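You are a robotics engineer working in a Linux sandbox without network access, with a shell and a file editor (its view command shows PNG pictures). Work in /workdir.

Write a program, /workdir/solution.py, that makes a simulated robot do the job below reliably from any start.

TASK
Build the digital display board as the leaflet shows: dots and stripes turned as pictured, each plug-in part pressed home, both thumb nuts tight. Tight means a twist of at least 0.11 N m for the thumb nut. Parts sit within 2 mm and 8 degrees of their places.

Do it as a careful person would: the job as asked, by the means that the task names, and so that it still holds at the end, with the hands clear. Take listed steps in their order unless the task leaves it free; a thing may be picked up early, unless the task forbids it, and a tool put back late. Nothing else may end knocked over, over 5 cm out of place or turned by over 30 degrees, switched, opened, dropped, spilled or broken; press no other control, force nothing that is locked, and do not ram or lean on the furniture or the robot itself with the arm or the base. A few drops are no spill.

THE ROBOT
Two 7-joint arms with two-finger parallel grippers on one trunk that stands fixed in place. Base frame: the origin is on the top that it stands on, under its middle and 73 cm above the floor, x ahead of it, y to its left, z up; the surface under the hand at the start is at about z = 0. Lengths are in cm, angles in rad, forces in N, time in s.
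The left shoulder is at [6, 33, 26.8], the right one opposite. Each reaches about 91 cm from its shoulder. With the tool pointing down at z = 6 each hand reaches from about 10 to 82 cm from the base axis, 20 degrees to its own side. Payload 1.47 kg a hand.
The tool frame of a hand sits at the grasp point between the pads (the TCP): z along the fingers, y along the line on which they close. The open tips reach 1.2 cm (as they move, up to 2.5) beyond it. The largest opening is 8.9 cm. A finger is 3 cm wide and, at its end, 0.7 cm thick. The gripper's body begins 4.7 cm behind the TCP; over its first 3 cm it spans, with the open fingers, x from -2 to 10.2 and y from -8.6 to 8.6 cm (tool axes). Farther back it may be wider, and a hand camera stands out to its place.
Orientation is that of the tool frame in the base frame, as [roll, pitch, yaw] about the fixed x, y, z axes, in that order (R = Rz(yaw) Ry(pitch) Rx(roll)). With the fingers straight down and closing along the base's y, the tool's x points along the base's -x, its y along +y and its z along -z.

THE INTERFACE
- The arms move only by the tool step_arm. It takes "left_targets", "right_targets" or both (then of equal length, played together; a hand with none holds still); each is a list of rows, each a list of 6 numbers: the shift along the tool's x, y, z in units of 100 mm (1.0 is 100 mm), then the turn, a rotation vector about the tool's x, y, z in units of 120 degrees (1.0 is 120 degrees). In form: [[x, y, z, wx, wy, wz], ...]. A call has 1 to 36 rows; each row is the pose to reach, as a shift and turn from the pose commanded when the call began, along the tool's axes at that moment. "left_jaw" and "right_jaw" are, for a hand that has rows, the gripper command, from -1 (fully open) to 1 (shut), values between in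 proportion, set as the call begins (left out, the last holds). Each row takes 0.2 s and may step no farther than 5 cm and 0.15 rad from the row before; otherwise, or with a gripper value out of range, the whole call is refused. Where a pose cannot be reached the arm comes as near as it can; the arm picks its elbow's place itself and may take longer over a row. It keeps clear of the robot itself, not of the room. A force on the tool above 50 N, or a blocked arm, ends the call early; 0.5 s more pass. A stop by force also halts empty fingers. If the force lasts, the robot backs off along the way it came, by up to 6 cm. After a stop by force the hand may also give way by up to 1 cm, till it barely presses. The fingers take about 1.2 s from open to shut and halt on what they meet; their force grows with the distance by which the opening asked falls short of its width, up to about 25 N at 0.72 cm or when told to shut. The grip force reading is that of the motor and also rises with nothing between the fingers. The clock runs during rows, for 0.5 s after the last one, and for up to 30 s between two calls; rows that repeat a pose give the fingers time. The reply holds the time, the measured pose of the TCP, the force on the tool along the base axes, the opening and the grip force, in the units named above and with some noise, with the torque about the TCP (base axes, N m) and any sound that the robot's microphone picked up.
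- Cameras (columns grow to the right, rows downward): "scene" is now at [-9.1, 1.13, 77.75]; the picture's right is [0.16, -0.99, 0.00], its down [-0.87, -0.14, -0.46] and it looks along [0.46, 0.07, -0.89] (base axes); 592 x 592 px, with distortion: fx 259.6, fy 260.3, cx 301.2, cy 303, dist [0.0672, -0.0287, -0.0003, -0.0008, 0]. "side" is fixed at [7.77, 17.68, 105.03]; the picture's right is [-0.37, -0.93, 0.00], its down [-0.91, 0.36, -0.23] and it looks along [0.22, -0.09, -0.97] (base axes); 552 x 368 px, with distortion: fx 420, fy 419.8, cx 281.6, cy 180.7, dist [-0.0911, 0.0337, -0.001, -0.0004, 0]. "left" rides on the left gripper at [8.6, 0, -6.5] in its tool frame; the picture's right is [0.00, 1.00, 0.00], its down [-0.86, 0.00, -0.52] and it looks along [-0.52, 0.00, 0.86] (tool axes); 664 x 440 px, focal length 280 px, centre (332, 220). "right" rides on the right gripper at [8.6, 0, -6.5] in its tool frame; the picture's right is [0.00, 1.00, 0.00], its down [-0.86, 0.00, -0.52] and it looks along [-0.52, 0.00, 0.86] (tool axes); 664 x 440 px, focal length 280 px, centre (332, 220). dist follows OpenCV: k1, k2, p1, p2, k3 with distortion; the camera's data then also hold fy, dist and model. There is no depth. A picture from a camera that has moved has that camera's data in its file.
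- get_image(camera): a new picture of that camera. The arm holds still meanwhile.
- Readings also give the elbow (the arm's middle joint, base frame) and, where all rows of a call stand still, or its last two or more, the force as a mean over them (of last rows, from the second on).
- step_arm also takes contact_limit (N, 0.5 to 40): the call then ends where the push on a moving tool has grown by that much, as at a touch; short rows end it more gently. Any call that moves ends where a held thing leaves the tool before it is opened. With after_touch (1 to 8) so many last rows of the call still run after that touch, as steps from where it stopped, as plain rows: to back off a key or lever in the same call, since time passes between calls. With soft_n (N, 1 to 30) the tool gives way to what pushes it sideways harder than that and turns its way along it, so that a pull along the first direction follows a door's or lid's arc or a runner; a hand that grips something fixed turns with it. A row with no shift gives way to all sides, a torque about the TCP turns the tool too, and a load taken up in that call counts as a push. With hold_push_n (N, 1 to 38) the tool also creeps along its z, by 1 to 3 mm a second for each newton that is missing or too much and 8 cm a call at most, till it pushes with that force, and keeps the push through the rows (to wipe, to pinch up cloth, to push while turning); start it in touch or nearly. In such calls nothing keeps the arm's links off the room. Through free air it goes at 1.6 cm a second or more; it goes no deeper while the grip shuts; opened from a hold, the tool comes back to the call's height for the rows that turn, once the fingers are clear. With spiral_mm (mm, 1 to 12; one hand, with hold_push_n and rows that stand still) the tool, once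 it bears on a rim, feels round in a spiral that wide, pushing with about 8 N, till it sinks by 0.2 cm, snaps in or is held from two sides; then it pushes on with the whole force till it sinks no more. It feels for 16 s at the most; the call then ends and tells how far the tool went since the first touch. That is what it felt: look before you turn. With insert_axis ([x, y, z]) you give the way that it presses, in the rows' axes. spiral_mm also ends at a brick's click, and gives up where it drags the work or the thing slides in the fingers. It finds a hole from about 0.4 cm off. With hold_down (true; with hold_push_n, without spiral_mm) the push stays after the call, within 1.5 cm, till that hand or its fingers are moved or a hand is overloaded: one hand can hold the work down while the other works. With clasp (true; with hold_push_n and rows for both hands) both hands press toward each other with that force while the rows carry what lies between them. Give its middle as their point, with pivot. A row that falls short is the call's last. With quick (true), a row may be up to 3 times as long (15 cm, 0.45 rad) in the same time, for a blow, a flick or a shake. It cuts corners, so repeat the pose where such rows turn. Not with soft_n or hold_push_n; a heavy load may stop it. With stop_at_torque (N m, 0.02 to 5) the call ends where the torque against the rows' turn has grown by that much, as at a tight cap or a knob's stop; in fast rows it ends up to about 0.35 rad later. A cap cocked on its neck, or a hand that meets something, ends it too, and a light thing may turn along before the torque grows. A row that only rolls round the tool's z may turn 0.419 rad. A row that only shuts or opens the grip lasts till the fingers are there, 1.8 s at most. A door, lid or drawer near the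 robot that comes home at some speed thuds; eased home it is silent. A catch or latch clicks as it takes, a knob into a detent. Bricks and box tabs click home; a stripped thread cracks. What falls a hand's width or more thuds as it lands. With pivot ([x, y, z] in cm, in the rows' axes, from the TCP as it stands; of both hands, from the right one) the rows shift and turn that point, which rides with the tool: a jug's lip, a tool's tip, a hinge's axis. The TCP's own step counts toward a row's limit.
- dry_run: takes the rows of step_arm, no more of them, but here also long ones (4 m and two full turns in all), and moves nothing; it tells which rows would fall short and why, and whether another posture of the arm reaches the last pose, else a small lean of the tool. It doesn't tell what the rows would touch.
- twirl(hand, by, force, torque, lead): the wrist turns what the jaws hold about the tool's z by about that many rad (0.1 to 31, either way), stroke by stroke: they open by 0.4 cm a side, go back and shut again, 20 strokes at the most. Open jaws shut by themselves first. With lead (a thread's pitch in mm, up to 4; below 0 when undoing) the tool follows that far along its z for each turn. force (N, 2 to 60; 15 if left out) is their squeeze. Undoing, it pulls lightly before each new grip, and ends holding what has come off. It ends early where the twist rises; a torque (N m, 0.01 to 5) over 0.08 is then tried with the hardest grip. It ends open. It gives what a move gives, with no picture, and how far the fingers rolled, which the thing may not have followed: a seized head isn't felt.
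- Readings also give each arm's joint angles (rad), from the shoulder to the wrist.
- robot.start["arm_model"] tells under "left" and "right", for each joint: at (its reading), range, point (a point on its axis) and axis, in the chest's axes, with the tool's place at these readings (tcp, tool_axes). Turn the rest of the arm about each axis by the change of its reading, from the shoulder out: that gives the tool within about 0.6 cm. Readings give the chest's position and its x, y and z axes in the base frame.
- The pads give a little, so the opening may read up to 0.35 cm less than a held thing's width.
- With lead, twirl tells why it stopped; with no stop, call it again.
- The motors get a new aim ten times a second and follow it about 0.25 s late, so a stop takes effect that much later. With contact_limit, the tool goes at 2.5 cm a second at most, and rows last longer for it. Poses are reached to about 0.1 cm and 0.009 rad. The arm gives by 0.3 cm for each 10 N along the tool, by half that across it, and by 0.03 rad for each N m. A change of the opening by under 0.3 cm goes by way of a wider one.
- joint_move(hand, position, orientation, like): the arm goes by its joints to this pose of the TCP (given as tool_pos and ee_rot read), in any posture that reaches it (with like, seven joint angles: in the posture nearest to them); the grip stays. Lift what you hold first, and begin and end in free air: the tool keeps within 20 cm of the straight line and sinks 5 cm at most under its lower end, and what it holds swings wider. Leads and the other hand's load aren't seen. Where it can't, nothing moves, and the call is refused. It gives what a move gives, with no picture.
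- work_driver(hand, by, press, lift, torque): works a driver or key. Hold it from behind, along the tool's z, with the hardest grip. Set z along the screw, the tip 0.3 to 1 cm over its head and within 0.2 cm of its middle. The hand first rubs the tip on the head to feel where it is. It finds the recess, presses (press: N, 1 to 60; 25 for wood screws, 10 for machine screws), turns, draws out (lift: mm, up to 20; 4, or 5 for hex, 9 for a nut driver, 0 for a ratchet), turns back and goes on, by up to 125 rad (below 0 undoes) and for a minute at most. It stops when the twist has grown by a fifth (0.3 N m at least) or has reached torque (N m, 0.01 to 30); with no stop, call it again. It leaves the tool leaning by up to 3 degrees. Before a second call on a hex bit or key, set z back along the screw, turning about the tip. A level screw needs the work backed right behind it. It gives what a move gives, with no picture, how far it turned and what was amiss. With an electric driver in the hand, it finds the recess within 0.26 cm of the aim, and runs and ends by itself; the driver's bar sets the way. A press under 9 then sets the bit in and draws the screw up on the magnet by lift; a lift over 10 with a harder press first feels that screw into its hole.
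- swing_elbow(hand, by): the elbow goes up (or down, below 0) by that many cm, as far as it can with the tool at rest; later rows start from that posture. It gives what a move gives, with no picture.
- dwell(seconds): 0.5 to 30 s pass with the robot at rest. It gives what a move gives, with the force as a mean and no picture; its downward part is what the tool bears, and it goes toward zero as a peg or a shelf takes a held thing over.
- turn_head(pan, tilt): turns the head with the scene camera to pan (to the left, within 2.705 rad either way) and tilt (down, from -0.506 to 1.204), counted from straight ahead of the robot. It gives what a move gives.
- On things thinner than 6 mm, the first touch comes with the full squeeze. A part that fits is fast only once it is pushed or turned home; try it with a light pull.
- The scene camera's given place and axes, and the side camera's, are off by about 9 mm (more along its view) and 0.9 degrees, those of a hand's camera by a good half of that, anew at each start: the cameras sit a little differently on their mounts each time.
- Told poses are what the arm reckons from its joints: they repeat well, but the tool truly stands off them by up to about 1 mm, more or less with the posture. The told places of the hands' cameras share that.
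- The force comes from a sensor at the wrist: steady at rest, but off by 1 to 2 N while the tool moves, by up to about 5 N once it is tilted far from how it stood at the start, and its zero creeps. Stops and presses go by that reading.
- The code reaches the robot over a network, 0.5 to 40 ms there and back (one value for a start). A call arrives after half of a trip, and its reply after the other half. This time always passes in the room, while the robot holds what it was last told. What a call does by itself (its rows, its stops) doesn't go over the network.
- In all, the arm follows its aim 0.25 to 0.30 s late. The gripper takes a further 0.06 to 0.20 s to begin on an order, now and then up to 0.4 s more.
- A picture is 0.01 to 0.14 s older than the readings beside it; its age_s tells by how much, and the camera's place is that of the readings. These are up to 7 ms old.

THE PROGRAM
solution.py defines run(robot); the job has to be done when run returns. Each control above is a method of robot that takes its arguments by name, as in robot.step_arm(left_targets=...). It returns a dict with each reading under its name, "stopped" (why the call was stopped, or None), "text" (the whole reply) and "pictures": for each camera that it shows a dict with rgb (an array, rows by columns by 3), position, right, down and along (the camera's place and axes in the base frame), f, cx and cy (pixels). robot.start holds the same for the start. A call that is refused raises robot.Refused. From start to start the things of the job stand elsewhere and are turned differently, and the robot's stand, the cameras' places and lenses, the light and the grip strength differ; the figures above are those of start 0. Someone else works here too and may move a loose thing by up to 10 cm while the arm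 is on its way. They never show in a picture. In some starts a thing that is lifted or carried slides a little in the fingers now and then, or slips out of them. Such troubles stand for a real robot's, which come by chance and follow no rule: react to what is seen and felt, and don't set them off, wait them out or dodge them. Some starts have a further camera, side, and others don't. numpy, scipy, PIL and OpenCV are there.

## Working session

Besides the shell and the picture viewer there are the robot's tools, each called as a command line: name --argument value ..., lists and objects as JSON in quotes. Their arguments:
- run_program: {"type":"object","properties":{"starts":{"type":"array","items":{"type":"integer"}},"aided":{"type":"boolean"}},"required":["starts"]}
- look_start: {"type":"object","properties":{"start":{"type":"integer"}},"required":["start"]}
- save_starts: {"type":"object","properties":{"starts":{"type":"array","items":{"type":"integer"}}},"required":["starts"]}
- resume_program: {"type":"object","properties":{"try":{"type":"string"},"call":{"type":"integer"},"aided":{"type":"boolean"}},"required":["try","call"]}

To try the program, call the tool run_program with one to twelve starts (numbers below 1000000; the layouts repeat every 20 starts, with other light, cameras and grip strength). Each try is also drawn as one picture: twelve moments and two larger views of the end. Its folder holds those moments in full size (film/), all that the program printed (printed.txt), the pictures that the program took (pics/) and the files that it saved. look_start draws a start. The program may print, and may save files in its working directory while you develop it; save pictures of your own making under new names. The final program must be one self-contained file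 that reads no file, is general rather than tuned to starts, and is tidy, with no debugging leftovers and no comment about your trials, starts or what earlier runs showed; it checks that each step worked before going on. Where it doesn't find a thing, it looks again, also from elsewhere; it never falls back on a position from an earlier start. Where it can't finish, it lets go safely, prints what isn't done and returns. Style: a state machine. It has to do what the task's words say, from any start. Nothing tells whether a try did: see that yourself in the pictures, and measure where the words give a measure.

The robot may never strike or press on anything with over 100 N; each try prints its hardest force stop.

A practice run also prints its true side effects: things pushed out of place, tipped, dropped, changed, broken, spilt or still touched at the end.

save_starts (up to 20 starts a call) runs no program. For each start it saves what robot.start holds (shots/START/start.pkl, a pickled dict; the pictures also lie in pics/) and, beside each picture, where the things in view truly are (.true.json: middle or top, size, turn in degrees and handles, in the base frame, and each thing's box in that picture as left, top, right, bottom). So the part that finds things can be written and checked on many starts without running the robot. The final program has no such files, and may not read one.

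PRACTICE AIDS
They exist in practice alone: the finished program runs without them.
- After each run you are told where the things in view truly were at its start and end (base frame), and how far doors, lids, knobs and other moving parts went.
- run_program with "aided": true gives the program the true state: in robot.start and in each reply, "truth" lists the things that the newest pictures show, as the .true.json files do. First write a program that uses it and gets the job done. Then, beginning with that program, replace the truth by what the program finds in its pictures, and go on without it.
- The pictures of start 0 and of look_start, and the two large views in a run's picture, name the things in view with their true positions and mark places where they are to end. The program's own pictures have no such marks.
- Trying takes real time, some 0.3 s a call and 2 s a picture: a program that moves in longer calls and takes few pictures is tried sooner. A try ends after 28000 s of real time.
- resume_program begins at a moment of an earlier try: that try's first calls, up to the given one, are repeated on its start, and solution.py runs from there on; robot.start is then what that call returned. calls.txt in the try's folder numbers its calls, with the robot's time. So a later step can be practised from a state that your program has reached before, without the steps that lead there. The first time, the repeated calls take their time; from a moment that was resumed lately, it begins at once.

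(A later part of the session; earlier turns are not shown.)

```bash
cd /workdir && cat src/l_job.py
```

```text
# ----------------------------------------------------------------------------
# The job, as a state machine
# ----------------------------------------------------------------------------

MOST_SETBACKS, MOST_MOVES, MOST_PUT_DOWNS = 16, 16, 3
NUT_TORQUE, THREAD_PITCH = 0.16, 0.07
STRIPE_PLAY = 4.5


class State(Enum):
    FIND_BOARD = auto()
    CALIBRATE = auto()
    SURVEY = auto()
    CHOOSE = auto()
    SEARCH = auto()
    INSPECT = auto()
    PLAN = auto()
    DRAG = auto()
    PICK = auto()
    LIFT = auto()
    SHOW = auto()
    SET_DOWN = auto()
    UNLOAD = auto()
    SEAT = auto()
    VERIFY = auto()
    PRESS = auto()
    ALIGN = auto()
    TWIST = auto()
    TIGHTEN = auto()
    FINAL_CHECK = auto()
    RECOVER = auto()
    FINISH = auto()
    DONE = auto()


class Job:
    """Each state is the method of its name, which does one step, checks it and gives the next state."""

    def __init__(self, robot):
        self.rig = Rig(robot)
        self.arms = list(self.rig.arms.values())
        self.table = None
        self.board_views = {}
        self.seat = self.part = self.move = None
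        self.views, self.hints = [], []
        self.setbacks = self.moves = self.put_downs = self.unloaded = 0
        self.snapped = self.pressed = False
        self.checked = set()

    def run(self):
        state = State.FIND_BOARD
        while state is not State.DONE:
            state = self.step(state)

    def step(self, state):
        """Do one state's step. If it fails, is refused or finds nothing to work with, that counts as a setback."""
        try:
            return getattr(self, f"on_{state.name.lower()}")()
        except (Trouble, self.rig.robot.Refused, ValueError) as trouble:
            print(f"{self.seat.label if self.seat else 'setting up'}: {trouble}")
            self.setbacks += 1
            if isinstance(trouble, Slipped):
                self.hints.append(trouble.place)
            if state is State.FINISH:
                return State.DONE
            return State.RECOVER if self.setbacks < MOST_SETBACKS + MOST_PUT_DOWNS + 2 else State.FINISH

    # -- helpers

    def park(self, arm):
        y = min(39, self.table.board[1, 3] + 38) if arm.name == "left" else -42
        arm.park([pose([x, y, 26], downward(side)) for x in (26, 30) for side in (-30, 0, 30)])

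    def use(self, arm):
        """Only one arm at a time is out over the table."""
        if arm.other.out:
            self.park(arm.other)
        self.rig.busy = arm
        return arm

    def look_at(self, point, arm=None, side=None, **how):
        """Views of a point by the given arm, or else by the handier one."""
        def distance(candidate):
            return np.linalg.norm(point - candidate.chain.shoulder) - 12 * (candidate is self.rig.busy)

        arm = arm or min(self.arms, key=distance)
        try:
            return look_at(self.use(arm), point, side, **how)
        except NoWay:
            return look_at(self.use(arm.other), point, side, **how)

    def update_room(self):
        board = self.table.board[:3, 3]
        anywhere = [pose([board[0] + 14, y, 0]) for y in (-42, 0, 42)]
        self.rig.room = room_shape(board, [self.table.fixtures[LEAFLET]] if LEAFLET in self.table.fixtures else anywhere)
        self.rig.relief = self.table.relief()

    def place_of(self, seat):
        return self.table.board @ seat.place

    def stands_in_seat(self, part):
        shift, turn = misfit(part, self.place_of(self.seat))
        return part.kind is self.seat.kind and np.hypot(*shift[:2]) < 0.3 and shift[2] < self.seat.entry and turn < 20

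    def settle(self):
        """The part is home. That ends its step, unless it has a stripe to be checked."""
        if self.seat.kind.striped:
            return State.ALIGN
        self.table.seated[self.seat] = self.seat.place
        return State.CHOOSE

    def check_board(self, views):
        if self.table.adjust_fixture(BOARD, views) < 0.3 and not self.table.follow_fixture(BOARD, views):
            self.hints.append(None)
            raise Trouble("the board is not where it was")

    # -- getting to know the table

    def on_find_board(self):
        board = rough_board(self.rig.robot.start["pictures"].values())
        for pan, tilt in ((0, 1.0), (0.6, 1.0), (-0.6, 1.0), (0, 0.6)):
            if board is None:
                self.rig.call("turn_head", pan=pan, tilt=tilt)
                board = rough_board([self.rig.robot.get_image(camera="scene")["pictures"]["scene"]])
        if board is None:
            raise Trouble("the board is not in sight")
        self.table = Table(board)
        self.update_room()
        self.rig.busy = self.rig.arms["right"]
        return State.CALIBRATE

    def on_calibrate(self):
        """Learn how a hand's camera sits, from four sides over the board."""
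        arm = self.use(next(arm for arm in self.arms if arm not in self.board_views))
        place = self.table.board[:3, 3] + 10.5 * Z
        postures = arm.best_postures([pose(place, downward(0))])[0]
        if not len(postures):
            raise NoWay(f"the {arm.name} arm does not reach the board")
        sense = np.sign(arm.chain.frames(postures[:1])[0, 6, 2, :3] @ arm.chain.axes[6])
        sides = sorted(np.arange(0, 360, 90) + 35 * self.setbacks, key=lambda side: wrap(np.degrees(postures[0, 6]) + sense * side))
        views = []
        for side in sides:
            with suppress(NoWay):
                arm.travel(pose(place, downward(side)), width=FULL_OPENING * (side != sides[-1]))
                arm.stay(2)
                views.append(arm.look())
        if len(views) < 3:
            raise NoWay(f"the {arm.name} hand can't turn over the board")
        for view in views:
            view.develop()
            view.expect([])
        board = self.table.board if self.board_views else seek(views, BOARD, range(-120, -59, 5))[0]
        board, share = calibrate(arm.camera, views, board)
        note("calibrated", round(share, 2), board[:2, 3].round(2), round(heading(board[:3, 0]), 2), np.median(arm.camera.casts, axis=0).round(2))
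        if share < 0.45:
            arm.camera.error = np.eye(4)
            raise Trouble(f"the {arm.name} camera does not make out the board")
        self.table.fixtures[BOARD] = board
        self.board_views[arm] = views + self.sweep(arm)
        return State.SURVEY if len(self.board_views) == 2 else State.CALIBRATE

    def sweep(self, arm):
        """Views of the arm's half of the table."""
        x, y = self.table.board[:2, 3] + RANDOM.uniform(-3, 3, 2) * (self.seat is not None)
        views = []
        for ahead, aside in ((11, 7), (11, 22), (11, 37), (-11, 37), (-11, 22), (-11, 7)):
            point = [max(17, x + ahead), y + (aside if arm.name == "left" else -aside), 0]
            with suppress(NoWay):
                arm.travel_to_any([[looking(point, 22, side, 25, 6)] for side in (-120, -90, -60, 60, 90, 120)], width=0)
                views.append(arm.look())
        return views

    def on_survey(self):
        """Map the whole table anew."""
        views = []
        for arm in sorted(self.arms, key=lambda arm: arm is not self.rig.busy):
            views += self.board_views[arm] or self.sweep(self.use(arm))
            self.board_views[arm] = []
        self.table.map(views)
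        self.update_room()
        return State.CHOOSE

    # -- finding the next part

    def on_choose(self):
        seat = next((seat for seat in SEATS if seat not in self.table.seated), None)
        if seat is not self.seat:
            self.seat, self.setbacks, self.moves, self.pressed = seat, 0, 0, False
        if seat is None:
            return State.FINAL_CHECK
        if self.setbacks >= MOST_SETBACKS:
            return State.FINISH
        parts = [part for part in self.table.loose if part.kind is seat.kind]
        parts = [part for part in parts if part.belief > SURE] or parts
        if not parts or self.hints:
            return State.SEARCH
        self.update_room()
        moves = [Planner(self.rig, self.table, part).to_seat(seat, self.arms) for part in parts]
        self.part, self.move = min(zip(parts, moves), key=lambda pair: pair[1].cost if pair[1] else MOST_COST + 1 / pair[0].belief)
        return State.INSPECT

    def on_search(self):
        """Look where something went missing, then closer at doubtful parts, then everywhere."""
        if self.hints:
            point = self.hints.pop()
            if point is None:
                return State.SURVEY
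            views = self.look_at(point * [1, 1, 0], close=False)
            self.table.find_missing(views, plan_round(point, 14, 14))
            return State.CHOOSE
        doubtful = self.table.doubtful()
        if doubtful:
            self.part, self.move = doubtful[0], None
            return State.INSPECT
        self.hints.append(None)
        self.setbacks += 2
        raise Trouble(f"no {self.seat.kind.name} is in sight")

    def on_inspect(self):
        """Look closely at the part and at what lies next to it."""
        table, point = self.table, self.part.middle
        side = heading((self.move.start @ self.move.hold)[:3, 0]) if self.move else None
        try:
            self.views = self.look_at(point, self.move and self.move.arm, side, facing=self.part.telling_sides())
        except NoWay:
            if self.part.belief < SURE:
                table.loose.remove(self.part)
                table.blanks.append(point)
            self.part.inspected = True
            raise
        for shape, _ in around(table.fixtures.items(), point, 2):
            if shape is not LEAFLET:
                table.adjust_fixture(shape, self.views)
        neighbours = [part for part in table.loose if part is not self.part and np.linalg.norm(part.middle - point) < 4.5]
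        self.part = table.review(self.views, self.part, afresh=True)
        if not self.part:
            self.hints.append(point)
            self.setbacks += 0.5
            return State.CHOOSE
        for part in neighbours:
            table.review(self.views, part)
        table.find_parts(self.views, plan_round(point, 5, 5))
        return State.PLAN if self.part.kind is self.seat.kind else State.CHOOSE

    def on_plan(self):
        """Find a way to the seat; failing that, make room."""
        self.update_room()
        self.moves += 1
        if self.moves > MOST_MOVES:
            return State.FINISH
        if self.stands_in_seat(self.part) and not self.pressed:
            if self.seat.screws:
                return State.TIGHTEN
            self.table.loose.remove(self.part)
            self.snapped = False
            return State.VERIFY
        planner = Planner(self.rig, self.table, self.part)
        self.move = planner.next_move(self.seat, self.arms, FAIR_COST + 3 * (self.moves - 1))
        if self.move:
            return State.PICK
        points = np.array([self.part.middle, self.place_of(self.seat)[:3, 3]])
        gaps = {part: part.kind.shape.distance(apply(inv(part.pose), points)).min() for part in self.table.loose if part is not self.part}
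        for part in sorted(gaps, key=gaps.get):
            self.move = gaps[part] < 4 and Planner(self.rig, self.table, part).aside(self.arms)
            if self.move:
                self.part = part
                return State.PICK
        self.move = planner.last_resort(self.arms)
        if not self.move:
            for arm in self.arms:
                arm.unreached.clear()
            raise Trouble("there is no way to take hold of the part")
        return State.PICK if self.move.grabs else State.DRAG

    # -- moving it

    def on_drag(self):
        """Where the fingers don't fit round a part, a fingertip on top of it draws it clear."""
        move, arm = self.move, self.use(self.move.arm)
        start, goal = move.start @ move.hold, move.goal @ move.hold
        arm.approach(shifted(start, 0.6 * Z), [start, goal], 0)
        sink(arm, arm.aim, 0.8, 2)
        arm.follow([arm.aim] * 4 + through([arm.aim, shifted(arm.aim, (goal - start)[:3, 3])], 0.15), rest=1, hold_push_n=3)
        arm.aim = arm.pose
        arm.glide(shifted(arm.aim, 0.5 * Z), shifted(arm.aim, 2.5 * Z), step=0.3, rest=1)
        self.part.pose, self.move = shifted(move.start, 0.75 * (goal - start)[:3, 3]), None
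        return State.INSPECT

    def on_pick(self):
        move, kind, arm = self.move, self.part.kind, self.use(self.move.arm)
        grasp = move.start @ move.hold
        arm.approach(shifted(grasp, HOVER * way_out(grasp)), [grasp], move.width + 2 * move.gap)
        arm.stay(3)
        view, self.unloaded = arm.look(), arm.force[2]
        start = self.table.track(self.part, move.start, view, [other for other in self.views if other.camera is view.camera])
        if start is None:
            self.setbacks += 1
            return State.INSPECT if self.setbacks < MOST_SETBACKS else State.RECOVER
        grasp, move.start = start @ move.hold, start
        arm.glide(shifted(grasp, 1.5 * way_out(grasp)), grasp, step=0.3, rest=1, contact_limit=4)
        if np.linalg.norm(arm.pose[:3, 3] - grasp[:3, 3]) > 0.3:
            arm.unreached.append(grasp)
            raise Trouble("the fingers met something on their way down")
        arm.stay(2, width=0)
        if move.grabs and arm.opening > 0.2:
            move.width = arm.opening
        if not arm.holds(move.width):
            raise Trouble(f"the fingers shut to {arm.opening:.1f} cm instead of {move.width:.1f}")
        move.hold = move.hold @ pose((inv(grasp) @ arm.pose)[:3, 3] * [1, 0, 1])
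        arm.held, arm.held_width = (kind, inv(move.hold)), move.width
        return State.TWIST if move.twists else State.LIFT

    def on_lift(self):
        """Lift the part, gently at first where it may be stuck."""
        move, kind, arm, start, unloaded = self.move, self.part.kind, self.move.arm, self.move.start, self.unloaded
        on_board = BOARD.distance(apply(inv(self.table.board), self.part.middle)) < 2 and self.part.middle[2] > PCB_TOP
        plugged, trial = kind.pins and start[2, 2] > 0.8 and start[2, 3] > 0.6, 0.55 if on_board else 1.2
        stuck = (on_board or plugged) and not lift_off(arm, trial, unloaded)
        if stuck and not (plugged and pry(arm, apply(start, PIN * Z), trial, unloaded)):
            let_go(arm)
            self.pressed = False
            raise Trouble("the part is stuck fast")
        self.table.loose.remove(self.part)
        self.put_downs = 0
        arm.glide(*[shifted(arm.aim, height * (Z + outward(arm.aim))) for height in (1.0, 2.5)], step=0.5)
        if stuck:
            raise Trouble("the part had to be pried loose, and needs a new grip")
        if move.grabs:
            return State.UNLOAD
        return State.SET_DOWN if not move.seats else State.SHOW if kind.round and kind.pins else State.SEAT

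    def on_show(self):
        """A round part may sit turned in the fingers: let the other hand's camera see how its pins stand."""
        move, arm, kind = self.move, self.move.arm, self.part.kind
        views = show_foot(arm, move.hold, kind.striped)
        self.use(arm)
        turn = turn_in_hand(views, kind, arm.pose @ inv(move.hold), arm)
        if turn is None:
            raise Trouble("the pins don't show where they should be")
        move.start, move.hold = move.start @ pose(R=rot(Z, turn)), pose(R=rot(Z, -turn)) @ move.hold
        arm.held = kind, inv(move.hold)
        onward = Planner(self.rig, self.table, self.part).carry_on(move, self.seat)
        if not onward:
            raise Trouble("the pins point the wrong way for this grip")
        self.move = onward
        return State.SEAT

    def on_set_down(self):
        move, arm, kind = self.move, self.move.arm, self.part.kind
        T, back = move.goal @ move.hold, move.goal is move.start
        arm.approach(shifted(T, 1.3 * Z), [T])
        drop = 0 if back else apply(move.goal, kind.shape.corners)[:, 2].min()
        sink(arm, arm.aim, arm.aim[2, 3] - T[2, 3] + 0.1 * (drop < 0.1), 2)
        self.table.loose.append(replace(self.part, pose=shifted(move.goal, -drop * Z), leaning=back and self.part.leaning, inspected=False))
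        let_go(arm, move.gap if back else WIDE_GAP)
        return State.CHOOSE

    def on_unload(self):
        """A part that is held just anyhow is put down in the open, and then looked for there."""
        self.hints.append(empty_hand(self.move.arm, Planner(self.rig, self.table, self.part).free_spots()))
        return State.CHOOSE

    def on_seat(self):
        """Lower the part into its seat, feel for the seat if it stands on the rim, and push it home."""
        move, arm, seat = self.move, self.move.arm, self.seat
        tool = inv(self.table.board) @ move.goal @ move.hold
        lift = max(0.0, (apply(inv(self.table.board) @ move.goal, seat.kind.middle) - apply(seat.place, seat.kind.middle))[2])
        above = seat.entry - lift + 0.3
        arm.approach(shifted(self.table.board @ tool, (above + 0.3) * Z), [self.table.board @ tool])
        self.check_board([arm.look()])
        home = self.table.board @ tool
        arm.glide(shifted(home, above * Z), step=0.3, rest=4)
        snaps, unloaded = self.rig.snaps, arm.force[2]

        def short():
            return arm.pose[2, 3] - home[2, 3]

        def entered():
            return self.rig.snaps > snaps or (short() < np.clip(above - 0.62, 0.2, 0.6) and np.hypot(*(arm.pose - home)[:2, 3]) < 0.5)

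        force = min(seat.push, FIRST_PUSH)
        sink(arm, arm.aim, above + (0 if lift > 0.1 else 0.15 + GIVE * force), force)
        note("push", round(short(), 2), self.rig.snaps > snaps)
        if entered() and seat.snaps:
            sink(arm, arm.aim, arm.aim[2, 3] - home[2, 3] + 0.25 + GIVE * seat.push, seat.push)
            note("push on", round(short(), 2), self.rig.snaps > snaps)
        if self.rig.snaps == snaps and (seat.snaps or not entered()):
            feel_for_hole(arm, seat.push)
            note("spiral", round(short(), 2), (arm.pose - home)[:2, 3].round(2), self.rig.snaps > snaps)
        if not entered() and lift_off(arm, 0.6, unloaded):
            raise Trouble("the part does not go in")
        self.snapped, self.pressed = self.rig.snaps > snaps and short() < 0.12, False
        if seat.screws:
            self.part.pose, self.part.leaning = shifted(self.place_of(seat), short() * Z), True
            self.table.loose.append(self.part)
        let_go(arm)
        return State.TIGHTEN if seat.screws else State.VERIFY

    def on_verify(self):
        """See that the part is in its seat. Where neither a snap nor the picture tells that it is home, it is pressed."""
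        seat, table, arm, place = self.seat, self.table, self.rig.busy, self.place_of(self.seat)
        middle = apply(place, seat.kind.middle)
        views = [arm.look()]
        self.check_board(views)
        if turned_round(views, seat.kind, place):
            table.loose.append(Part(seat.kind, place @ seat.kind.turned(rot(Z, 180)), match=SURE, share=1))
            raise Trouble("the part is in its seat the wrong way round")
        shown = self.snapped or table.shows(views, seat.kind, self.place_of(seat))
        if not shown:
            views, known = self.look_at(middle, arm), list(table.loose)
            self.check_board(views)
            shown = table.shows(views, seat.kind, self.place_of(seat))
        if not shown:
            table.find_parts(views, plan_round(middle, 7, 7))
            found = [part for part in table.loose if part not in known and part.kind is seat.kind]
            if any(not self.stands_in_seat(part) for part in found):
                raise Trouble("the part lies beside its seat")
            table.loose = [part for part in table.loose if part not in found]
            shown = any(abs(misfit(part, place)[0][2]) < 0.15 for part in found)
        if not shown or (seat.snaps and not self.snapped):
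            return State.PRESS
        return self.settle()

    def on_press(self):
        """Push the part home with the shut fingertips, which also tell how high it stands."""
        seat, place, relief = self.seat, self.place_of(self.seat), self.table.relief()
        top = np.r_[apply(place, seat.kind.middle)[:2], apply(place, seat.kind.shape.corners)[:, 2].max() + fingertip(0)]
        tools = [pose(top, downward(side)) for side in range(0, 360, 30)]
        options = [(crowding(T[:3, :3], [top], 0, 0, relief, self.rig.room)[0] + arm.reach_cost(T) + 3 * (arm is not self.rig.busy), arm, T)
                   for arm in self.arms for T in tools]
        cost, arm, T = min(options, key=lambda option: option[0])
        self.pressed = True
        self.hints.append(top)
        if not np.isfinite(cost):
            raise NoWay("there is no room to press the part")
        above, force = seat.entry + 0.4, seat.push + 4
        self.use(arm).approach(shifted(T, above * Z), [T], 0)
        sink(arm, arm.aim, above + 0.15 + GIVE * force, force)
        proud = arm.pose[2, 3] - T[2, 3]
        note("press", round(proud, 2))
        arm.glide(shifted(arm.aim, 2.5 * Z), rest=1)
        if abs(proud) > 0.2:
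            raise Trouble("the part does not go home" if proud > 0 else "the part is not in its seat")
        self.hints.pop()
        return self.settle()

    def on_align(self):
        """A capacitor's pins have play in their slot, so see where its stripe points."""
        seat, table, place = self.seat, self.table, self.place_of(self.seat)
        self.views = self.look_at(apply(place, seat.kind.middle), self.rig.busy, facing=[heading(-place[:3, 0])])
        self.check_board(self.views)
        self.part, place = table.stripe(self.views, seat.kind, self.place_of(seat)), self.place_of(seat)
        turn = heading((inv(place) @ self.part.pose)[:3, 0])
        note("align", round(turn, 1), round(self.part.share, 2), (self.part.pose - place)[:3, 3].round(2))
        if abs(turn) < STRIPE_PLAY and self.part.share > 0.45:
            table.seated[seat] = seat.place
            return State.CHOOSE
        self.part.pose, self.pressed = place @ pose(R=rot(Z, turn)), abs(turn) > 45
        table.loose.append(self.part)
        self.moves += 1
        self.update_room()
        move = Planner(self.rig, table, self.part).best_move([self.part.pose], [place], arms=self.arms)
        if not move or self.pressed or self.part.share < 0.45 or self.moves > MOST_MOVES:
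            raise Trouble("the stripe does not point to the left")
        self.move = replace(move, twists=True)
        return State.PICK

    def on_twist(self):
        """Turn a part straight where it stands in its socket."""
        move, arm = self.move, self.move.arm
        turn = np.radians(heading((inv(move.start) @ move.goal)[:3, 0]))
        arm.follow(through([arm.aim, nudged(arm.aim, move.start[:3, 3], np.r_[0, 0, 0, turn * Z])[0]], 0.1, 0.03),
                   rest=3, stop_at_torque=0.2)
        note("twist", round(np.degrees(turn), 1), arm.torque)
        let_go(arm)
        self.table.loose.remove(self.part)
        self.snapped = False
        return State.PRESS

    def on_tighten(self):
        """Turn a nut down its stud until the twist at the wrist rises to the torque asked for."""
        seat, table, nut, width = self.seat, self.table, self.part, self.part.kind.size[0]
        foot = np.clip(nut.pose[2, 3], TIGHT_NUT, seat.place[2, 3])

        def place(height):
            return shifted(seat.place, (height - seat.place[2, 3]) * Z)

        def tool(side):
            return pose((table.board @ place(foot + 0.17 + fingertip(width)))[:3, 3], downward(side))

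        options = [(arm.reach_cost(tool(side)) + (arm is not self.rig.busy), arm, side) for arm in self.arms for side in range(0, 360, 45)]
        _, arm, side = min(options, key=lambda option: option[0])
        self.use(arm).approach(shifted(tool(side), HOVER * Z), [tool(side)], width + 1.0)
        view = arm.look()
        self.check_board([view])
        if table.track(nut, table.board @ place(foot), view, []) is None:
            raise Trouble("the nut does not show on its stud")
        for _ in range(5):
            T = tool(heading(arm.pose[:3, 0]))
            arm.glide(T, step=0.3, rest=1, contact_limit=5)
            if np.linalg.norm(arm.pose[:3, 3] - T[:3, 3]) > 0.3:
                raise Trouble("the fingers met something beside the nut")
            reply = self.rig.call("twirl", hand=arm.name, by=31, lead=10 * THREAD_PITCH, torque=NUT_TORQUE)
            arm.aim = arm.pose
            rolled = re.search(r"fingers rolled: (-?[\d.]+)", reply["text"])
            foot = max(TIGHT_NUT, foot - (abs(float(rolled[1])) if rolled else 0) * THREAD_PITCH / (2 * np.pi))
            nut.pose = table.board @ place(foot)
            if reply["stopped"]:
                break
        else:
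            nut.flip()
            raise Trouble("the nut spins without taking the thread, so it is to be turned over")
        arm.glide(shifted(arm.aim, 3 * Z), step=0.7, rest=1)
        view = arm.look()
        self.check_board([view])
        table.loose.remove(nut)
        if "torque" not in reply["stopped"] or not table.shows([view], nut.kind, table.board @ place(TIGHT_NUT)):
            table.loose.append(nut)
            raise Trouble(f"the nut is not tight yet ({reply['stopped']})")
        table.seated[seat] = place(TIGHT_NUT)
        return State.CHOOSE

    def on_final_check(self):
        """Look over the board once more. A part in the open that doesn't show in its seat is checked again."""
        table = self.table
        views = self.look_at(apply(table.board, [0, -2.5, SOCKET_TOP]))
        self.check_board(views)
        for seat in SEATS:
            if seat not in self.checked and seat.place[1, 3] < 0:
                self.checked.add(seat)
                del table.seated[seat]
                shown = table.shows(views, seat.kind, self.place_of(seat))
                if not shown or seat.kind.striped:
                    self.seat, self.snapped, self.pressed = seat, False, False
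                    return State.ALIGN if shown else State.VERIFY
                table.seated[seat] = seat.place
        return State.FINISH

    # -- when something goes wrong, and at the end

    def on_recover(self):
        """Put down what is held and get clear, then take stock."""
        arm = self.rig.busy
        if arm and arm.other.out and arm.other.parked is not None:
            self.park(arm.other)
        self.rig.call("dwell", seconds=1.5)
        if arm and arm.held:
            self.put_downs += 1 if arm.holds(arm.held_width) else MOST_PUT_DOWNS + 1
            planner = Planner(self.rig, self.table, self.part)
            onward = self.put_downs <= MOST_PUT_DOWNS and planner.carry_on(self.move, None)
            if onward:
                self.move = onward
                return State.SET_DOWN
            self.hints.append(empty_hand(arm, planner.free_spots()))
        if arm:
            arm.aim = arm.pose
            if arm.headroom(arm.pose) < -0.2:
                let_go(arm, rise=1.5)
            arm.rise()
        if self.setbacks >= MOST_SETBACKS:
            return State.FINISH
        return State.FIND_BOARD if not self.table else State.CALIBRATE if len(self.board_views) < 2 else State.CHOOSE

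    def on_finish(self):
        left = [seat.label for seat in SEATS if not self.table or seat not in self.table.seated]
        print("Not done: " + ", ".join(left) if left else "The board is built.")
        arm = self.rig.busy
        if arm and arm.held:
            let_go(arm)
        if arm:
            self.park(arm)
        return State.DONE


def note(*words):
    pass


def run(robot):
    cv2.setNumThreads(1)
    Job(robot).run()
```

```bash
cd /workdir && cat src/g_arm.py; sed -n 84,100p src/k_hand.py
```

```text
# ----------------------------------------------------------------------------
# Moving the arms
# ----------------------------------------------------------------------------

TALLEST, CRUISE_HEIGHT = 4.9, 8.5
ROOM_MARGIN, HAND_MARGIN, ARM_MARGIN = 1.2, 0.5, 2.0
JOINT_STRETCH = 0.7  # over a longer stretch the robot may choose a posture of its own
LEAST_AGILITY, LEAST_SLACK = 0.115, 0.06  # nearer to a singular posture or a joint's limit, the elbow may swing by itself
OPEN_AIR = np.array([36, 0, 20])
CAMERA_PLACE, CAMERA_TILT = np.array([8.6, 0, -6.4]), 31.2


class Trouble(Exception):
    """A step did not work; the state machine decides how to go on."""


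class NoWay(Trouble):
    """An arm can't get to where it should be."""


class Slipped(Trouble):
    """A part has left the fingers."""

    def __init__(self, arm):
        super().__init__("the part slipped out of the fingers")
        self.place = arm.pose[:3, 3]


def between(a, b, shift_step, turn_step, long_way=False):
    """Poses from a (left out) to b, evenly spaced. The turn about the vertical may go the long way round."""
    turn = b[:3, :3] @ a[:3, :3].T
    spin = np.arctan2(turn[1, 0] - turn[0, 1], turn[0, 0] + turn[1, 1])
    tip = rotvec(rot(Z, -np.degrees(spin)) @ turn)
    if long_way:
        spin -= np.copysign(2 * np.pi, spin)
    shift = b[:3, 3] - a[:3, 3]
    n = int(max(np.linalg.norm(shift) / shift_step, np.hypot(spin, np.linalg.norm(tip)) / turn_step)) + 1
    return [pose(a[:3, 3] + t * shift, rot(Z, np.degrees(t * spin)) @ twist(np.r_[0, 0, 0, t * tip])[:3, :3] @ a[:3, :3])
            for t in np.arange(1, n + 1) / n]


def through(poses, shift_step=3.5, turn_step=0.135):
    return [T for a, b in zip(poses, poses[1:]) for T in between(a, b, shift_step, turn_step)]


def hand_gap(room, poses):
    """The least gap between the room and the hand at any of the poses."""
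    poses = np.reshape(poses, (-1, 4, 4))
    return (room.distance(HAND_BALLS[:, :3] @ poses[:, :3, :3].transpose(0, 2, 1) + poses[:, None, :3, 3]) - HAND_BALLS[:, 3]).min()


def lowest(T, balls=HAND_BALLS):
    return (apply(T, balls[:, :3])[:, 2] - balls[:, 3]).min()


def outward(T):
    """A level step away from an arm's column that the fingertips at T are near; farther off it shrinks to nothing."""
    apart = min(apply(T, fingertip(1) * Z) * [1, 1, 0] - POSTS[1:], key=np.linalg.norm)
    return unit(apart) * np.clip((13.5 - np.linalg.norm(apart)) / 2.5, 0, 1)


def way_up(room, T, height=CRUISE_HEIGHT):
    """Poses from T to one where the whole hand is above that height; near a post they also lead away from it."""
    rise = max(0.0, height - lowest(T))
    apart = min(T[:3, 3] * [1, 1, 0] - POSTS, key=np.linalg.norm)
    if np.linalg.norm(apart) > 22 or rise == 0:
        return [T, shifted(T, rise * Z)]
    enough, ways = min(2 * HAND_MARGIN, hand_gap(room, T) - 0.1), []
    for first, away in product(np.minimum(rise, [2.5, np.clip(2.7 - lowest(T), 0.3, 2.5)]), (0, 3, 6, 9)):
        clear = shifted(T, first * (Z + outward(T)))
        way = [T, clear, shifted(clear, (rise - first) * Z + away * unit(apart))]
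        ways.append((min(hand_gap(room, through(way, 1.0)) - enough, (hand_gap(room, way[2]) - 3) / 10), way))
        if ways[-1][0] > 0:
            break
    return max(ways, key=lambda pair: pair[0])[1]


def looking(point, distance, side, lean, off=0.0):
    """The tool pose whose camera sees the point from that distance, `off` degrees from its axis away from the fingers."""
    R = downward(side, lean)
    ray = R @ rot(Y, off - CAMERA_TILT) @ Z
    return pose(np.asarray(point) - distance * ray - R @ CAMERA_PLACE, R)


class Arm:
    def __init__(self, rig, name):
        self.rig, self.name = rig, name
        self.chain = Chain(rig.reading["arm_model"][name], np.array(rig.reading["chest position"]))
        self.camera = Camera(rig.reading["pictures"][name], self.pose)
        self.aim = self.pose
        self.held, self.held_width = None, 0.0
        self.parked, self.out, self.unreached = None, True, []

    def _read(self, key):
        return np.array(self.rig.reading[f"{self.name}_{key}"], float)

    pose = property(lambda self: pose(self._read("tool_pos"), Rotation.from_euler("xyz", self._read("ee_rot")).as_matrix()))
    joints = property(lambda self: self._read("joint angles"))
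    opening = property(lambda self: float(self._read("opening")))
    force = property(lambda self: self._read("ft_force"))
    torque = property(lambda self: self._read("ft_torque"))
    other = property(lambda self: self.rig.arms["right" if self.name == "left" else "left"])

    def look(self):
        """A view from the hand's camera. The arm rests in free air then, so later moves count from where it truly stands."""
        self.aim = self.pose
        picture = self.rig.robot.get_image(camera=self.name)["pictures"][self.name]
        return View(picture, self.camera, self.pose, self.opening, self.balls_in_sight(), self.held)

    def holds(self, width):
        return width - min(0.35, 0.6 * width) < self.opening < width + 0.15

    def _check_grip(self):
        if self.held and not self.holds(self.held_width):
            raise Slipped(self)

    def balls_in_sight(self):
        """Spheres (x, y, z, radius) round what the camera may see of the arms."""
        centres, radii = self.spheres(self.joints)
        others, _ = self.other.spheres(self.other.joints)
        return np.vstack([np.c_[centres[0], radii][:-len(HAND_BALLS) - 4], np.c_[others[0], radii + 1.5]])

    # -- plain moves

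    def follow(self, poses, width=None, rest=0, **options):
        """Go through the poses, one to a row. Tells why the robot stopped, if it did."""
        poses, self.out = list(poses) + [poses[-1]] * rest, True
        if width is not None:
            options[f"{self.name}_jaw"] = float(np.clip(1 - 2 * width / FULL_OPENING, -1, 1))
        while poses:
            rows = []
            for T in poses[:36]:
                step = inv(self.aim) @ T
                turn = rotvec(step[:3, :3])
                if rows and np.linalg.norm(turn) > 2.9:
                    break
                rows.append([float(v) for v in np.r_[step[:3, 3] / 10, turn / np.radians(120)]])
            reply = self.rig.call("step_arm", **{f"{self.name}_targets": rows}, **options)
            stopped = reply["stopped"] or ("it fell short" if "out of reach" in reply["text"] else None)
            if stopped and "line" in stopped:
                line = through([self.aim, self.aim, *poses[:len(rows)]], 0.02)
                self.aim = min(line, key=lambda T: np.linalg.norm(T[:3, 3] - self._read("tool_pos")))
            else:
                self.aim = self.pose if stopped else poses[len(rows) - 1]
            poses = poses[len(rows):]
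            self._check_grip()
            if stopped:
                return stopped
        return None

    def glide(self, *poses, step=3.5, **options):
        return self.follow(through([self.aim, *poses], step), **options)

    def stay(self, rows=1, **options):
        return self.follow([self.aim] * rows, **options)

    # -- moves that keep clear of the room

    def spheres(self, q):
        centres, radii = self.chain.spheres(q)
        tools = self.chain.tool_at(q)
        hand = np.einsum("nab,kb->nka", tools[:, :3, :3], HAND_BALLS[:, :3]) + tools[:, None, :3, 3]
        return np.concatenate([centres, hand], 1), np.r_[radii, HAND_BALLS[:, 3]]

    def clearance(self, q):
        """The least gap, at each posture, to the room, the arm's own upper part and the other arm as it will stand by then."""
        centres, radii = self.spheres(q)
        gaps = self.rig.room.distance(centres) - radii
        links = slice(2, -len(HAND_BALLS))
        gap = np.minimum(gaps[:, links].min(1), gaps[:, links.stop:].min(1) + ROOM_MARGIN - HAND_MARGIN)
        gap = np.minimum(gap, self.rig.relief.under_balls(centres[:, links], radii[links]).min(1) + 0.5)
        wrist = links.stop - 3
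        own = np.linalg.norm(centres[:, wrist:, None] - centres[:, None, :5], axis=-1) - radii[wrist:, None] - radii[:5]
        gap = np.minimum(gap, own.min((1, 2)) - 0.8)
        other = self.other
        leaving = other is self.rig.busy and other.parked is not None and not other.held
        others, other_radii = other.spheres(other.parked if leaving else other.joints)
        apart = cdist(centres.reshape(-1, 3), others[0]).reshape(len(centres), len(radii), -1) - radii[:, None] - other_radii - ARM_MARGIN
        apart[:, links.stop:, links.stop:] += ARM_MARGIN
        return np.minimum(gap, apart.min((1, 2)))

    def headroom(self, T, width=None):
        """How far the hand at T, with what it holds, is above anything that may stand on the table."""
        tips = [*finger_ends(self.opening), *finger_ends(self.opening if width is None else width)]
        if self.held:
            tips += list(apply(self.held[1], self.held[0].shape.corners))
        return min(apply(T, tips)[:, 2].min(), lowest(T, HAND_BALLS[:-HAND_TIPS])) - TALLEST

    def track(self, q, poses):
        """The postures (n x rows x 7) that the arm takes along the poses from the postures q, and which get through."""
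        q = np.atleast_2d(q)
        path, good = [], np.ones(len(q), bool)
        for T in poses:
            after, reached = self.chain.solve(np.tile(T, (len(q), 1, 1)), q, rounds=8)
            good &= reached & (np.abs(after - q).max(1) < 0.8)
            path.append(after)
            q = after
            if not good.any():
                break
        return np.stack(path, 1), good

    def strain(self, q, poses):
        """How awkward it is to go through the poses from each of the postures q; infinite where it can't be done."""
        path, good = self.track(q, poses)
        if not good.any():
            return np.full(len(good), np.inf)
        gap, agility, slack = (measure(path.reshape(-1, 7)).reshape(len(path), -1).min(1)
                               for measure in (self.clearance, self.chain.agility, self.chain.slack))
        cost = (np.abs(path[:, -1, 2]) + 0.8 * np.abs(path[:, -1, 4]) + np.maximum(0, 5 - gap)
                + 8 * np.maximum(0, 0.2 - slack) + 25 * np.maximum(0, 0.22 - agility) + (path[:, -1, 5] < 0))
        return np.where(good & (gap > ROOM_MARGIN) & (agility > LEAST_AGILITY + 0.025) & (slack > LEAST_SLACK + 0.01), cost, np.inf)

    def best_postures(self, poses):
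        """Postures above the first pose from which all the poses are reached, the easiest first, and their strain."""
        way = way_up(self.rig.room, poses[0])
        q = self.chain.postures(poses[0]) if hand_gap(self.rig.room, poses) > HAND_MARGIN else np.zeros((0, 7))
        if len(q):
            path, good = self.track(q, through(way))
            q = path[good, -1]
        if not len(q):
            return q, np.zeros(0)
        cost = self.strain(q, way[-1:] + through([*way[::-1], *poses[1:]]))
        order = [i for i in np.argsort(cost) if np.isfinite(cost[i])]
        return q[order], cost[order]

    def reach_cost(self, *poses):
        for T, other in product(self.unreached, poses):
            apart = difference(T, other)
            if np.linalg.norm(apart[:2]) < 2 and abs(apart[2]) < 10 and np.linalg.norm(apart[3:]) < 0.3:
                return np.inf
        cost = self.best_postures(poses)[1]
        return cost[0] if len(cost) else np.inf

    def _safe(self, path):
        """Whether a path of postures keeps off singular ones, joint limits and the room, or at least comes no closer than it starts."""
        path = np.vstack([self.joints, path])
        limits = (self.chain.agility, LEAST_AGILITY, 0.005), (self.chain.slack, LEAST_SLACK, 0.005), (self.clearance, ROOM_MARGIN, 0.15)
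        for measure, least, play in limits:
            values = measure(path)
            if values.min() < min(least, values[0] - play):
                return False
        return True

    def _go(self, poses, **options):
        stopped = self.follow(poses, **options)
        if stopped or np.linalg.norm(self.pose[:3, 3] - poses[-1][:3, 3]) > 0.6:
            self.unreached.append(poses[-1])
            raise Trouble(f"the {self.name} arm did not get through: {stopped or 'it fell short'}")

    def rise(self):
        """Take the hand up above everything; on a slant where the elbow would else come near a wall."""
        way = way_up(self.rig.room, self.pose)
        if way[-1][2, 3] < self.pose[2, 3] + 0.3:
            return
        clear = shifted(self.pose, max(0.0, -self.headroom(self.pose)) * Z)
        slants = [[self.pose, clear, shifted(way[-1], rot(Z, turn) @ (far * X))] for far in (4, 8, 14) for turn in range(0, 360, 45)]
        for route in map(through, [way, *slants]):
            path, good = self.track(self.joints, route)
            if good[0] and self._safe(path[0]):
                return self._go(route)
        self._go(through(way, 0.5), contact_limit=10)

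    def _route(self, target, then, width, limit):
        """Poses to the target that leave the arm with a strain under the limit; over the top unless the straight way is free."""
        up, down = way_up(self.rig.room, self.pose), way_up(self.rig.room, target)[::-1]
        routes = [through(up) + between(up[-1], down[0], 3.5, 0.135, way) + through(down) for way in (False, True)]
        if min(self.headroom(T, width) for T in through([self.pose, self.pose, target], 1.5, 0.1)) > -0.15:
            routes.insert(0, through([self.pose, target]))
        onward = [target] + through([target, *then, *way_up(self.rig.room, [target, *then][-1])[1:]])
        for route in routes:
            path, good = self.track(self.joints, route)
            if good[0] and self._safe(path[0]) and self.strain(path[:, -1], onward)[0] < limit:
                return route
        return None

    def _take_up(self, postures, T):
        """Swing to one of the postures at T, or to one that leads there from the open."""
        way = through([T, shifted(T, 12 * unit(OPEN_AIR - T[:3, 3]))])
        paths, good = self.track(postures, way)
        return any(map(self._swing, [*postures, *[path[-1] for path in paths[good] if self._safe(path)]]))

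    def travel(self, target, then=(), width=None):
        """Go to the target, in a posture from which the poses `then` can be reached."""
        postures, costs = self.best_postures([target, *then])
        route = self._route(target, then, width, costs[0] + 1.2 if len(costs) else np.inf)
        if not route and len(postures):
            self.rise()
            down = way_up(self.rig.room, target)[::-1]
            route = through([self.pose, *down]) if self._take_up(postures[:4], down[0]) else self._route(target, then, width, np.inf)
        if not route:
            self.unreached += [target, *then]
            raise NoWay(f"the {self.name} arm finds no free way to {target[:3, 3].round(1)}")
        self._go(route, width=width, rest=1)

    def approach(self, target, then=(), width=None):
        """Go to a pose among the things on the table; the last stretch is slow and ends at a touch."""
        way = way_up(self.rig.room, target, lowest(target) - self.headroom(target, width))[::-1]
        self.travel(way[0], [*way[1:], *then], width)
        if way[0][2, 3] > target[2, 3] + 0.02:
            self._go(through(way, 0.5), contact_limit=6, rest=1)

    def travel_to_any(self, ways, width=None):
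        """Go to the first pose of the handiest of the ways, each a list of poses, and give that way."""
        turns = [np.linalg.norm(rotvec((inv(self.aim) @ way[0])[:3, :3])) for way in ways]
        costs = np.array([self.reach_cost(*way) for way in ways]) + turns
        for i in np.argsort(costs)[:min(4, np.isfinite(costs).sum())]:
            try:
                self.travel(ways[i][0], ways[i][1:], width)
                return ways[i]
            except NoWay:
                pass
        raise NoWay(f"the {self.name} arm reaches none of the places that it should go to")

    def park(self, places):
        """Get out of the other arm's way, in the same posture each time."""
        self.rise()
        if self.parked is None or not self._swing(self.parked):
            self.travel_to_any([[T] for T in places])
            self.parked = self.joints
        self.out = False

    def _airy(self, postures):
        """Whether the way by the joints through the postures keeps its distance and stays above the things on the table."""
        path = np.vstack([np.linspace(a, b, 2 + int(np.abs(b - a).max() / 0.08)) for a, b in zip([self.joints, *postures], postures)])
        centres, radii = self.spheres(path)
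        return self._safe(path) and (centres[:, :, 2] - radii).min() > CRUISE_HEIGHT - 2.5

    def _swing(self, goal):
        """Change to a posture by the joints, straight or by way of postures with the hand in the open."""
        middle = (self.joints + goal) / 2
        raised = middle - [0, 0.3, 0, 0.1, 0, 0, 0]
        in_the_open = pose(self.chain.shoulder + [30, -0.15 * self.chain.shoulder[1], -3], downward(0))
        ahead = np.r_[self.chain.postures(in_the_open)[0, :6], middle[6]]
        detours = np.linspace(self.joints, ahead, 40) + RANDOM.normal(0, 0.3, (40, 7))
        ways = [[goal], [raised, goal], [ahead, goal]]
        for base, roll in product((middle, ahead), sorted((0, 2.7, -2.7), key=lambda roll: abs(roll - middle[4]))):
            wrists = [(wrist[4] * near + roll * (1 - near), np.copysign(0.8, wrist[5]))
                      for wrist, near in ((self.joints, 1), (self.joints, 0), (goal, 0), (goal, 1))]
            ways.append([np.r_[base[0], -0.65, base[2], 2.3, wrist, middle[6]] for wrist in wrists] + [goal])
        ways += [[q, *rest] for q in detours for rest in ([goal], [ahead, goal]) if self.chain.slack(q) > 0.1]
        refusals = 0
        for way in ways:
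            stops = np.vstack([np.linspace(a, b, 2 + int(np.abs(b - a).max() / JOINT_STRETCH))[1:]
                               for a, b in zip([self.joints, *way], way)])
            if refusals < 3 and self._airy(stops):
                try:
                    for q in stops:
                        self._joint_move(q)
                    return True
                except self.rig.robot.Refused:
                    refusals += 1
        return False

    def _joint_move(self, q):
        T, self.out = self.chain.tool_at(q)[0], True
        reply = self.rig.call("joint_move", hand=self.name, position=T[:3, 3].tolist(), like=q.tolist(),
                              orientation=Rotation.from_matrix(T[:3, :3]).as_euler("xyz").tolist())
        self.aim = self.pose if reply["stopped"] else T
        self._check_grip()
        if reply["stopped"] or np.abs(self.joints - q).max() > JOINT_STRETCH:
            raise Trouble(f"the {self.name} arm did not take its posture: {reply['stopped']}")


class Rig:
    """The robot with its latest readings, and the room as far as it is known."""

    def __init__(self, robot):
        self.robot, self.reading = robot, robot.start
        self.room = self.relief = self.busy = None
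        self.snaps = 0
        self.arms = {name: Arm(self, name) for name in ("left", "right")}

    def call(self, control, **arguments):
        self.reading = getattr(self.robot, control)(**arguments)
        self.snaps += bool(re.search(r"heard:.*snap", self.reading["text"]))
        return self.reading


def empty_hand(arm, spots):
    """Set down whatever is between the fingers or has lodged above them, at one of the spots if the arm gets there. Tells where."""
    arm.held, arm.held_width = arm.held if arm.opening > 0.12 else None, arm.opening
    with suppress(NoWay):
        slants = [downward(side) @ rot(X, 12) for side in range(0, 360, 90)]  # so that nothing flat is left standing on its edge
        arm.travel_to_any([[pose(spot + height * Z, R) for height in (11, 3.5)] for spot in spots for R in slants])
    sink(arm, arm.aim, arm.headroom(arm.pose) + TALLEST + (1 if arm.held else -0.3), 2)
    let_go(arm, max(1.2, 2 - arm.opening / 2))
    return arm.pose[:3, 3]


def show_foot(arm, hold, with_sides):
    """Hold a part out with its foot toward the other hand. Gives two views of it from end on, then those of its sides."""
    toward, viewer = np.copysign(90, arm.chain.shoulder[1]), arm.other
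    arm.travel_to_any([[pose([x, 0, 19], rot(X, -toward) @ rot(Z, spin)) @ hold] for x in (30, 36) for spin in range(0, 360, 45)])
```

View /workdir/runs/051_start812/film.png

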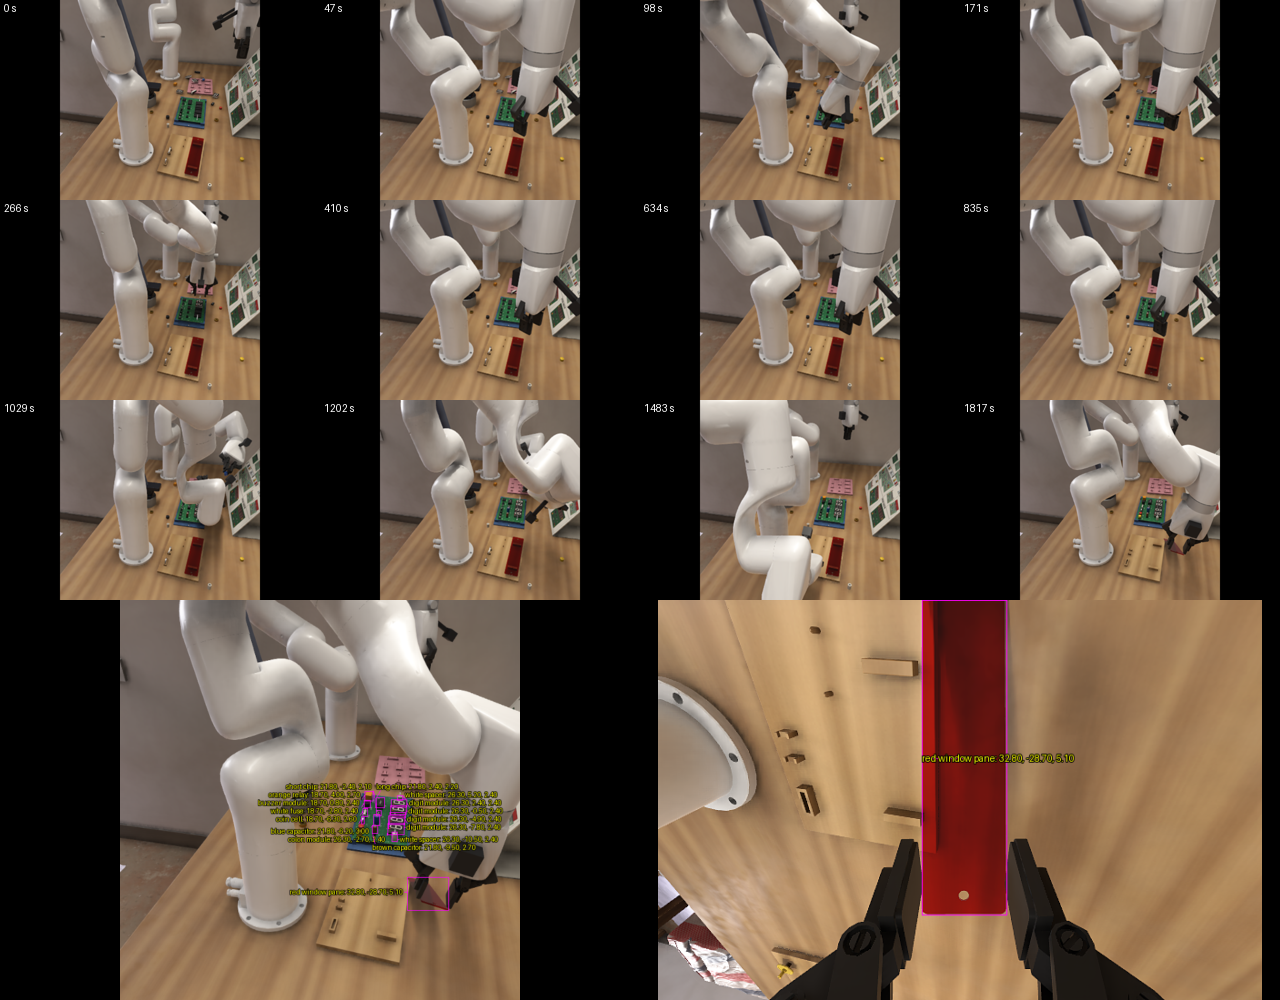

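```bash
cd /workdir && for s in 812 808; do echo == $s; tail -n 75 runs/051_start$s/calls.txt | cut -c1-230; ls runs/051_start$s/pics | grep png | tail -n 22 | tr '\n' ' '; done
```

```text
== 812
1022 1700.2 s step_arm
1023 1700.2 s get_image
1024 1701.9 s step_arm
1025 1703.1 s joint_move
1026 1704.2 s joint_move
1027 1706.8 s step_arm
1028 1706.8 s get_image
1029 1708.2 s step_arm
1030 1708.2 s get_image
1031 1710.1 s step_arm
1032 1711.6 s joint_move
1033 1713.0 s joint_move
1034 1714.4 s joint_move
1035 1715.8 s joint_move
1036 1720.2 s step_arm
1037 1721.3 s step_arm
1038 1722.5 s step_arm
1039 1722.5 s get_image
1040 1725.1 s step_arm
1041 1727.0 s step_arm
1042 1728.9 s step_arm
1043 1731.5 s step_arm
1044 1733.6 s step_arm
1045 1735.6 s dwell
1046 1737.0 s step_arm
1047 1744.8 s step_arm
1048 1749.5 s step_arm
1049 1750.2 s step_arm
1050 1752.0 s step_arm
1051 1753.5 s step_arm
1052 1754.9 s step_arm
1053 1756.2 s step_arm
1054 1757.2 s step_arm
1055 1758.8 s joint_move
1056 1760.3 s joint_move
1057 1762.0 s joint_move
1058 1763.4 s joint_move
1059 1764.8 s joint_move
1060 1767.1 s step_arm
1061 1767.1 s get_image
1062 1768.5 s step_arm
1063 1768.5 s get_image
1064 1770.4 s step_arm
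1065 1770.4 s get_image
1066 1771.8 s step_arm
1067 1771.8 s get_image
1068 1773.5 s joint_move
1069 1774.9 s joint_move
1070 1776.3 s joint_move
1071 1778.0 s joint_move
1072 1780.2 s joint_move
1073 1781.6 s joint_move
1074 1783.0 s joint_move
1075 1785.9 s step_arm
1076 1785.9 s get_image
1077 1787.4 s step_arm
1078 1787.4 s get_image
1079 1789.2 s step_arm
1080 1790.6 s joint_move
1081 1792.8 s joint_move
1082 1794.2 s joint_move
1083 1795.6 s joint_move
1084 1797.1 s joint_move
1085 1798.4 s joint_move
1086 1799.8 s joint_move
1087 1801.2 s joint_move
1088 1802.6 s joint_move
1089 1804.5 s step_arm
1090 1806.5 s step_arm
1091 1807.6 s step_arm
1092 1807.6 s get_image
1093 1810.2 s step_arm
1094 1811.6 s step_arm
1095 1813.5 s step_arm
1096 1817.0 s step_arm
845_left.png 861_right.png 867_right.png 873_right.png 883_left.png 885_left.png 889_left.png 898_left.png 904_left.png 914_left.png 916_left.png 921_left.png 927_left.png 933_left.png 941_right.png 952_right.png 961_right.png 979_right.png 984_right.png 986_right.png 988_right.png 993_right.png == 808
975 1666.4 s step_arm
976 1666.4 s get_image
977 1667.7 s step_arm
978 1669.2 s joint_move
979 1670.7 s joint_move
980 1672.1 s joint_move
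981 1676.2 s step_arm
982 1676.2 s get_image
983 1677.6 s step_arm
984 1677.7 s get_image
985 1679.4 s step_arm
986 1680.6 s step_arm
987 1681.8 s step_arm
988 1681.8 s get_image
989 1684.4 s step_arm
990 1686.0 s step_arm
991 1688.0 s step_arm
992 1691.0 s step_arm
993 1691.0 s get_image
994 1692.6 s step_arm
995 1695.7 s step_arm
996 1702.8 s step_arm
997 1704.5 s step_arm
998 1706.5 s dwell
999 1709.8 s step_arm
1000 1711.4 s step_arm
1001 1715.6 s step_arm
1002 1716.8 s step_arm
1003 1718.4 s step_arm
1004 1720.8 s step_arm
1005 1720.8 s get_image
1006 1722.2 s step_arm
1007 1722.2 s get_image
1008 1724.0 s step_arm
1009 1725.2 s step_arm
1010 1726.4 s step_arm
1011 1726.4 s get_image
1012 1729.0 s step_arm
1013 1730.6 s step_arm
1014 1732.6 s step_arm
1015 1733.9 s step_arm
1016 1735.9 s dwell
1017 1738.5 s step_arm
1018 1746.3 s step_arm
1019 1751.2 s step_arm
1020 1752.0 s step_arm
1021 1753.8 s step_arm
1022 1755.3 s step_arm
1023 1756.5 s step_arm
1024 1757.9 s step_arm
1025 1758.9 s step_arm
1026 1760.7 s step_arm
1027 1760.7 s get_image
1028 1762.1 s step_arm
1029 1762.1 s get_image
1030 1765.0 s step_arm
1031 1765.0 s get_image
1032 1766.4 s step_arm
1033 1766.4 s get_image
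1034 1768.8 s step_arm
1035 1768.8 s get_image
1036 1770.2 s step_arm
1037 1770.3 s get_image
1038 1772.2 s step_arm
1039 1773.5 s joint_move
1040 1774.9 s joint_move
1041 1776.9 s step_arm
1042 1778.4 s step_arm
1043 1779.6 s step_arm
1044 1779.6 s get_image
1045 1782.4 s step_arm
1046 1784.0 s step_arm
1047 1786.5 s step_arm
1048 1788.5 s dwell
1049 1791.6 s step_arm
866_left.png 872_left.png 874_left.png 876_left.png 880_left.png 893_left.png 899_left.png 911_right.png 913_right.png 918_right.png 924_right.png 929_right.png 940_left.png 942_left.png 949_left.png 957_left.png 963_left.png 970_right.png 972_right.png 979_right.png 985_right.png 991_right.png 
```

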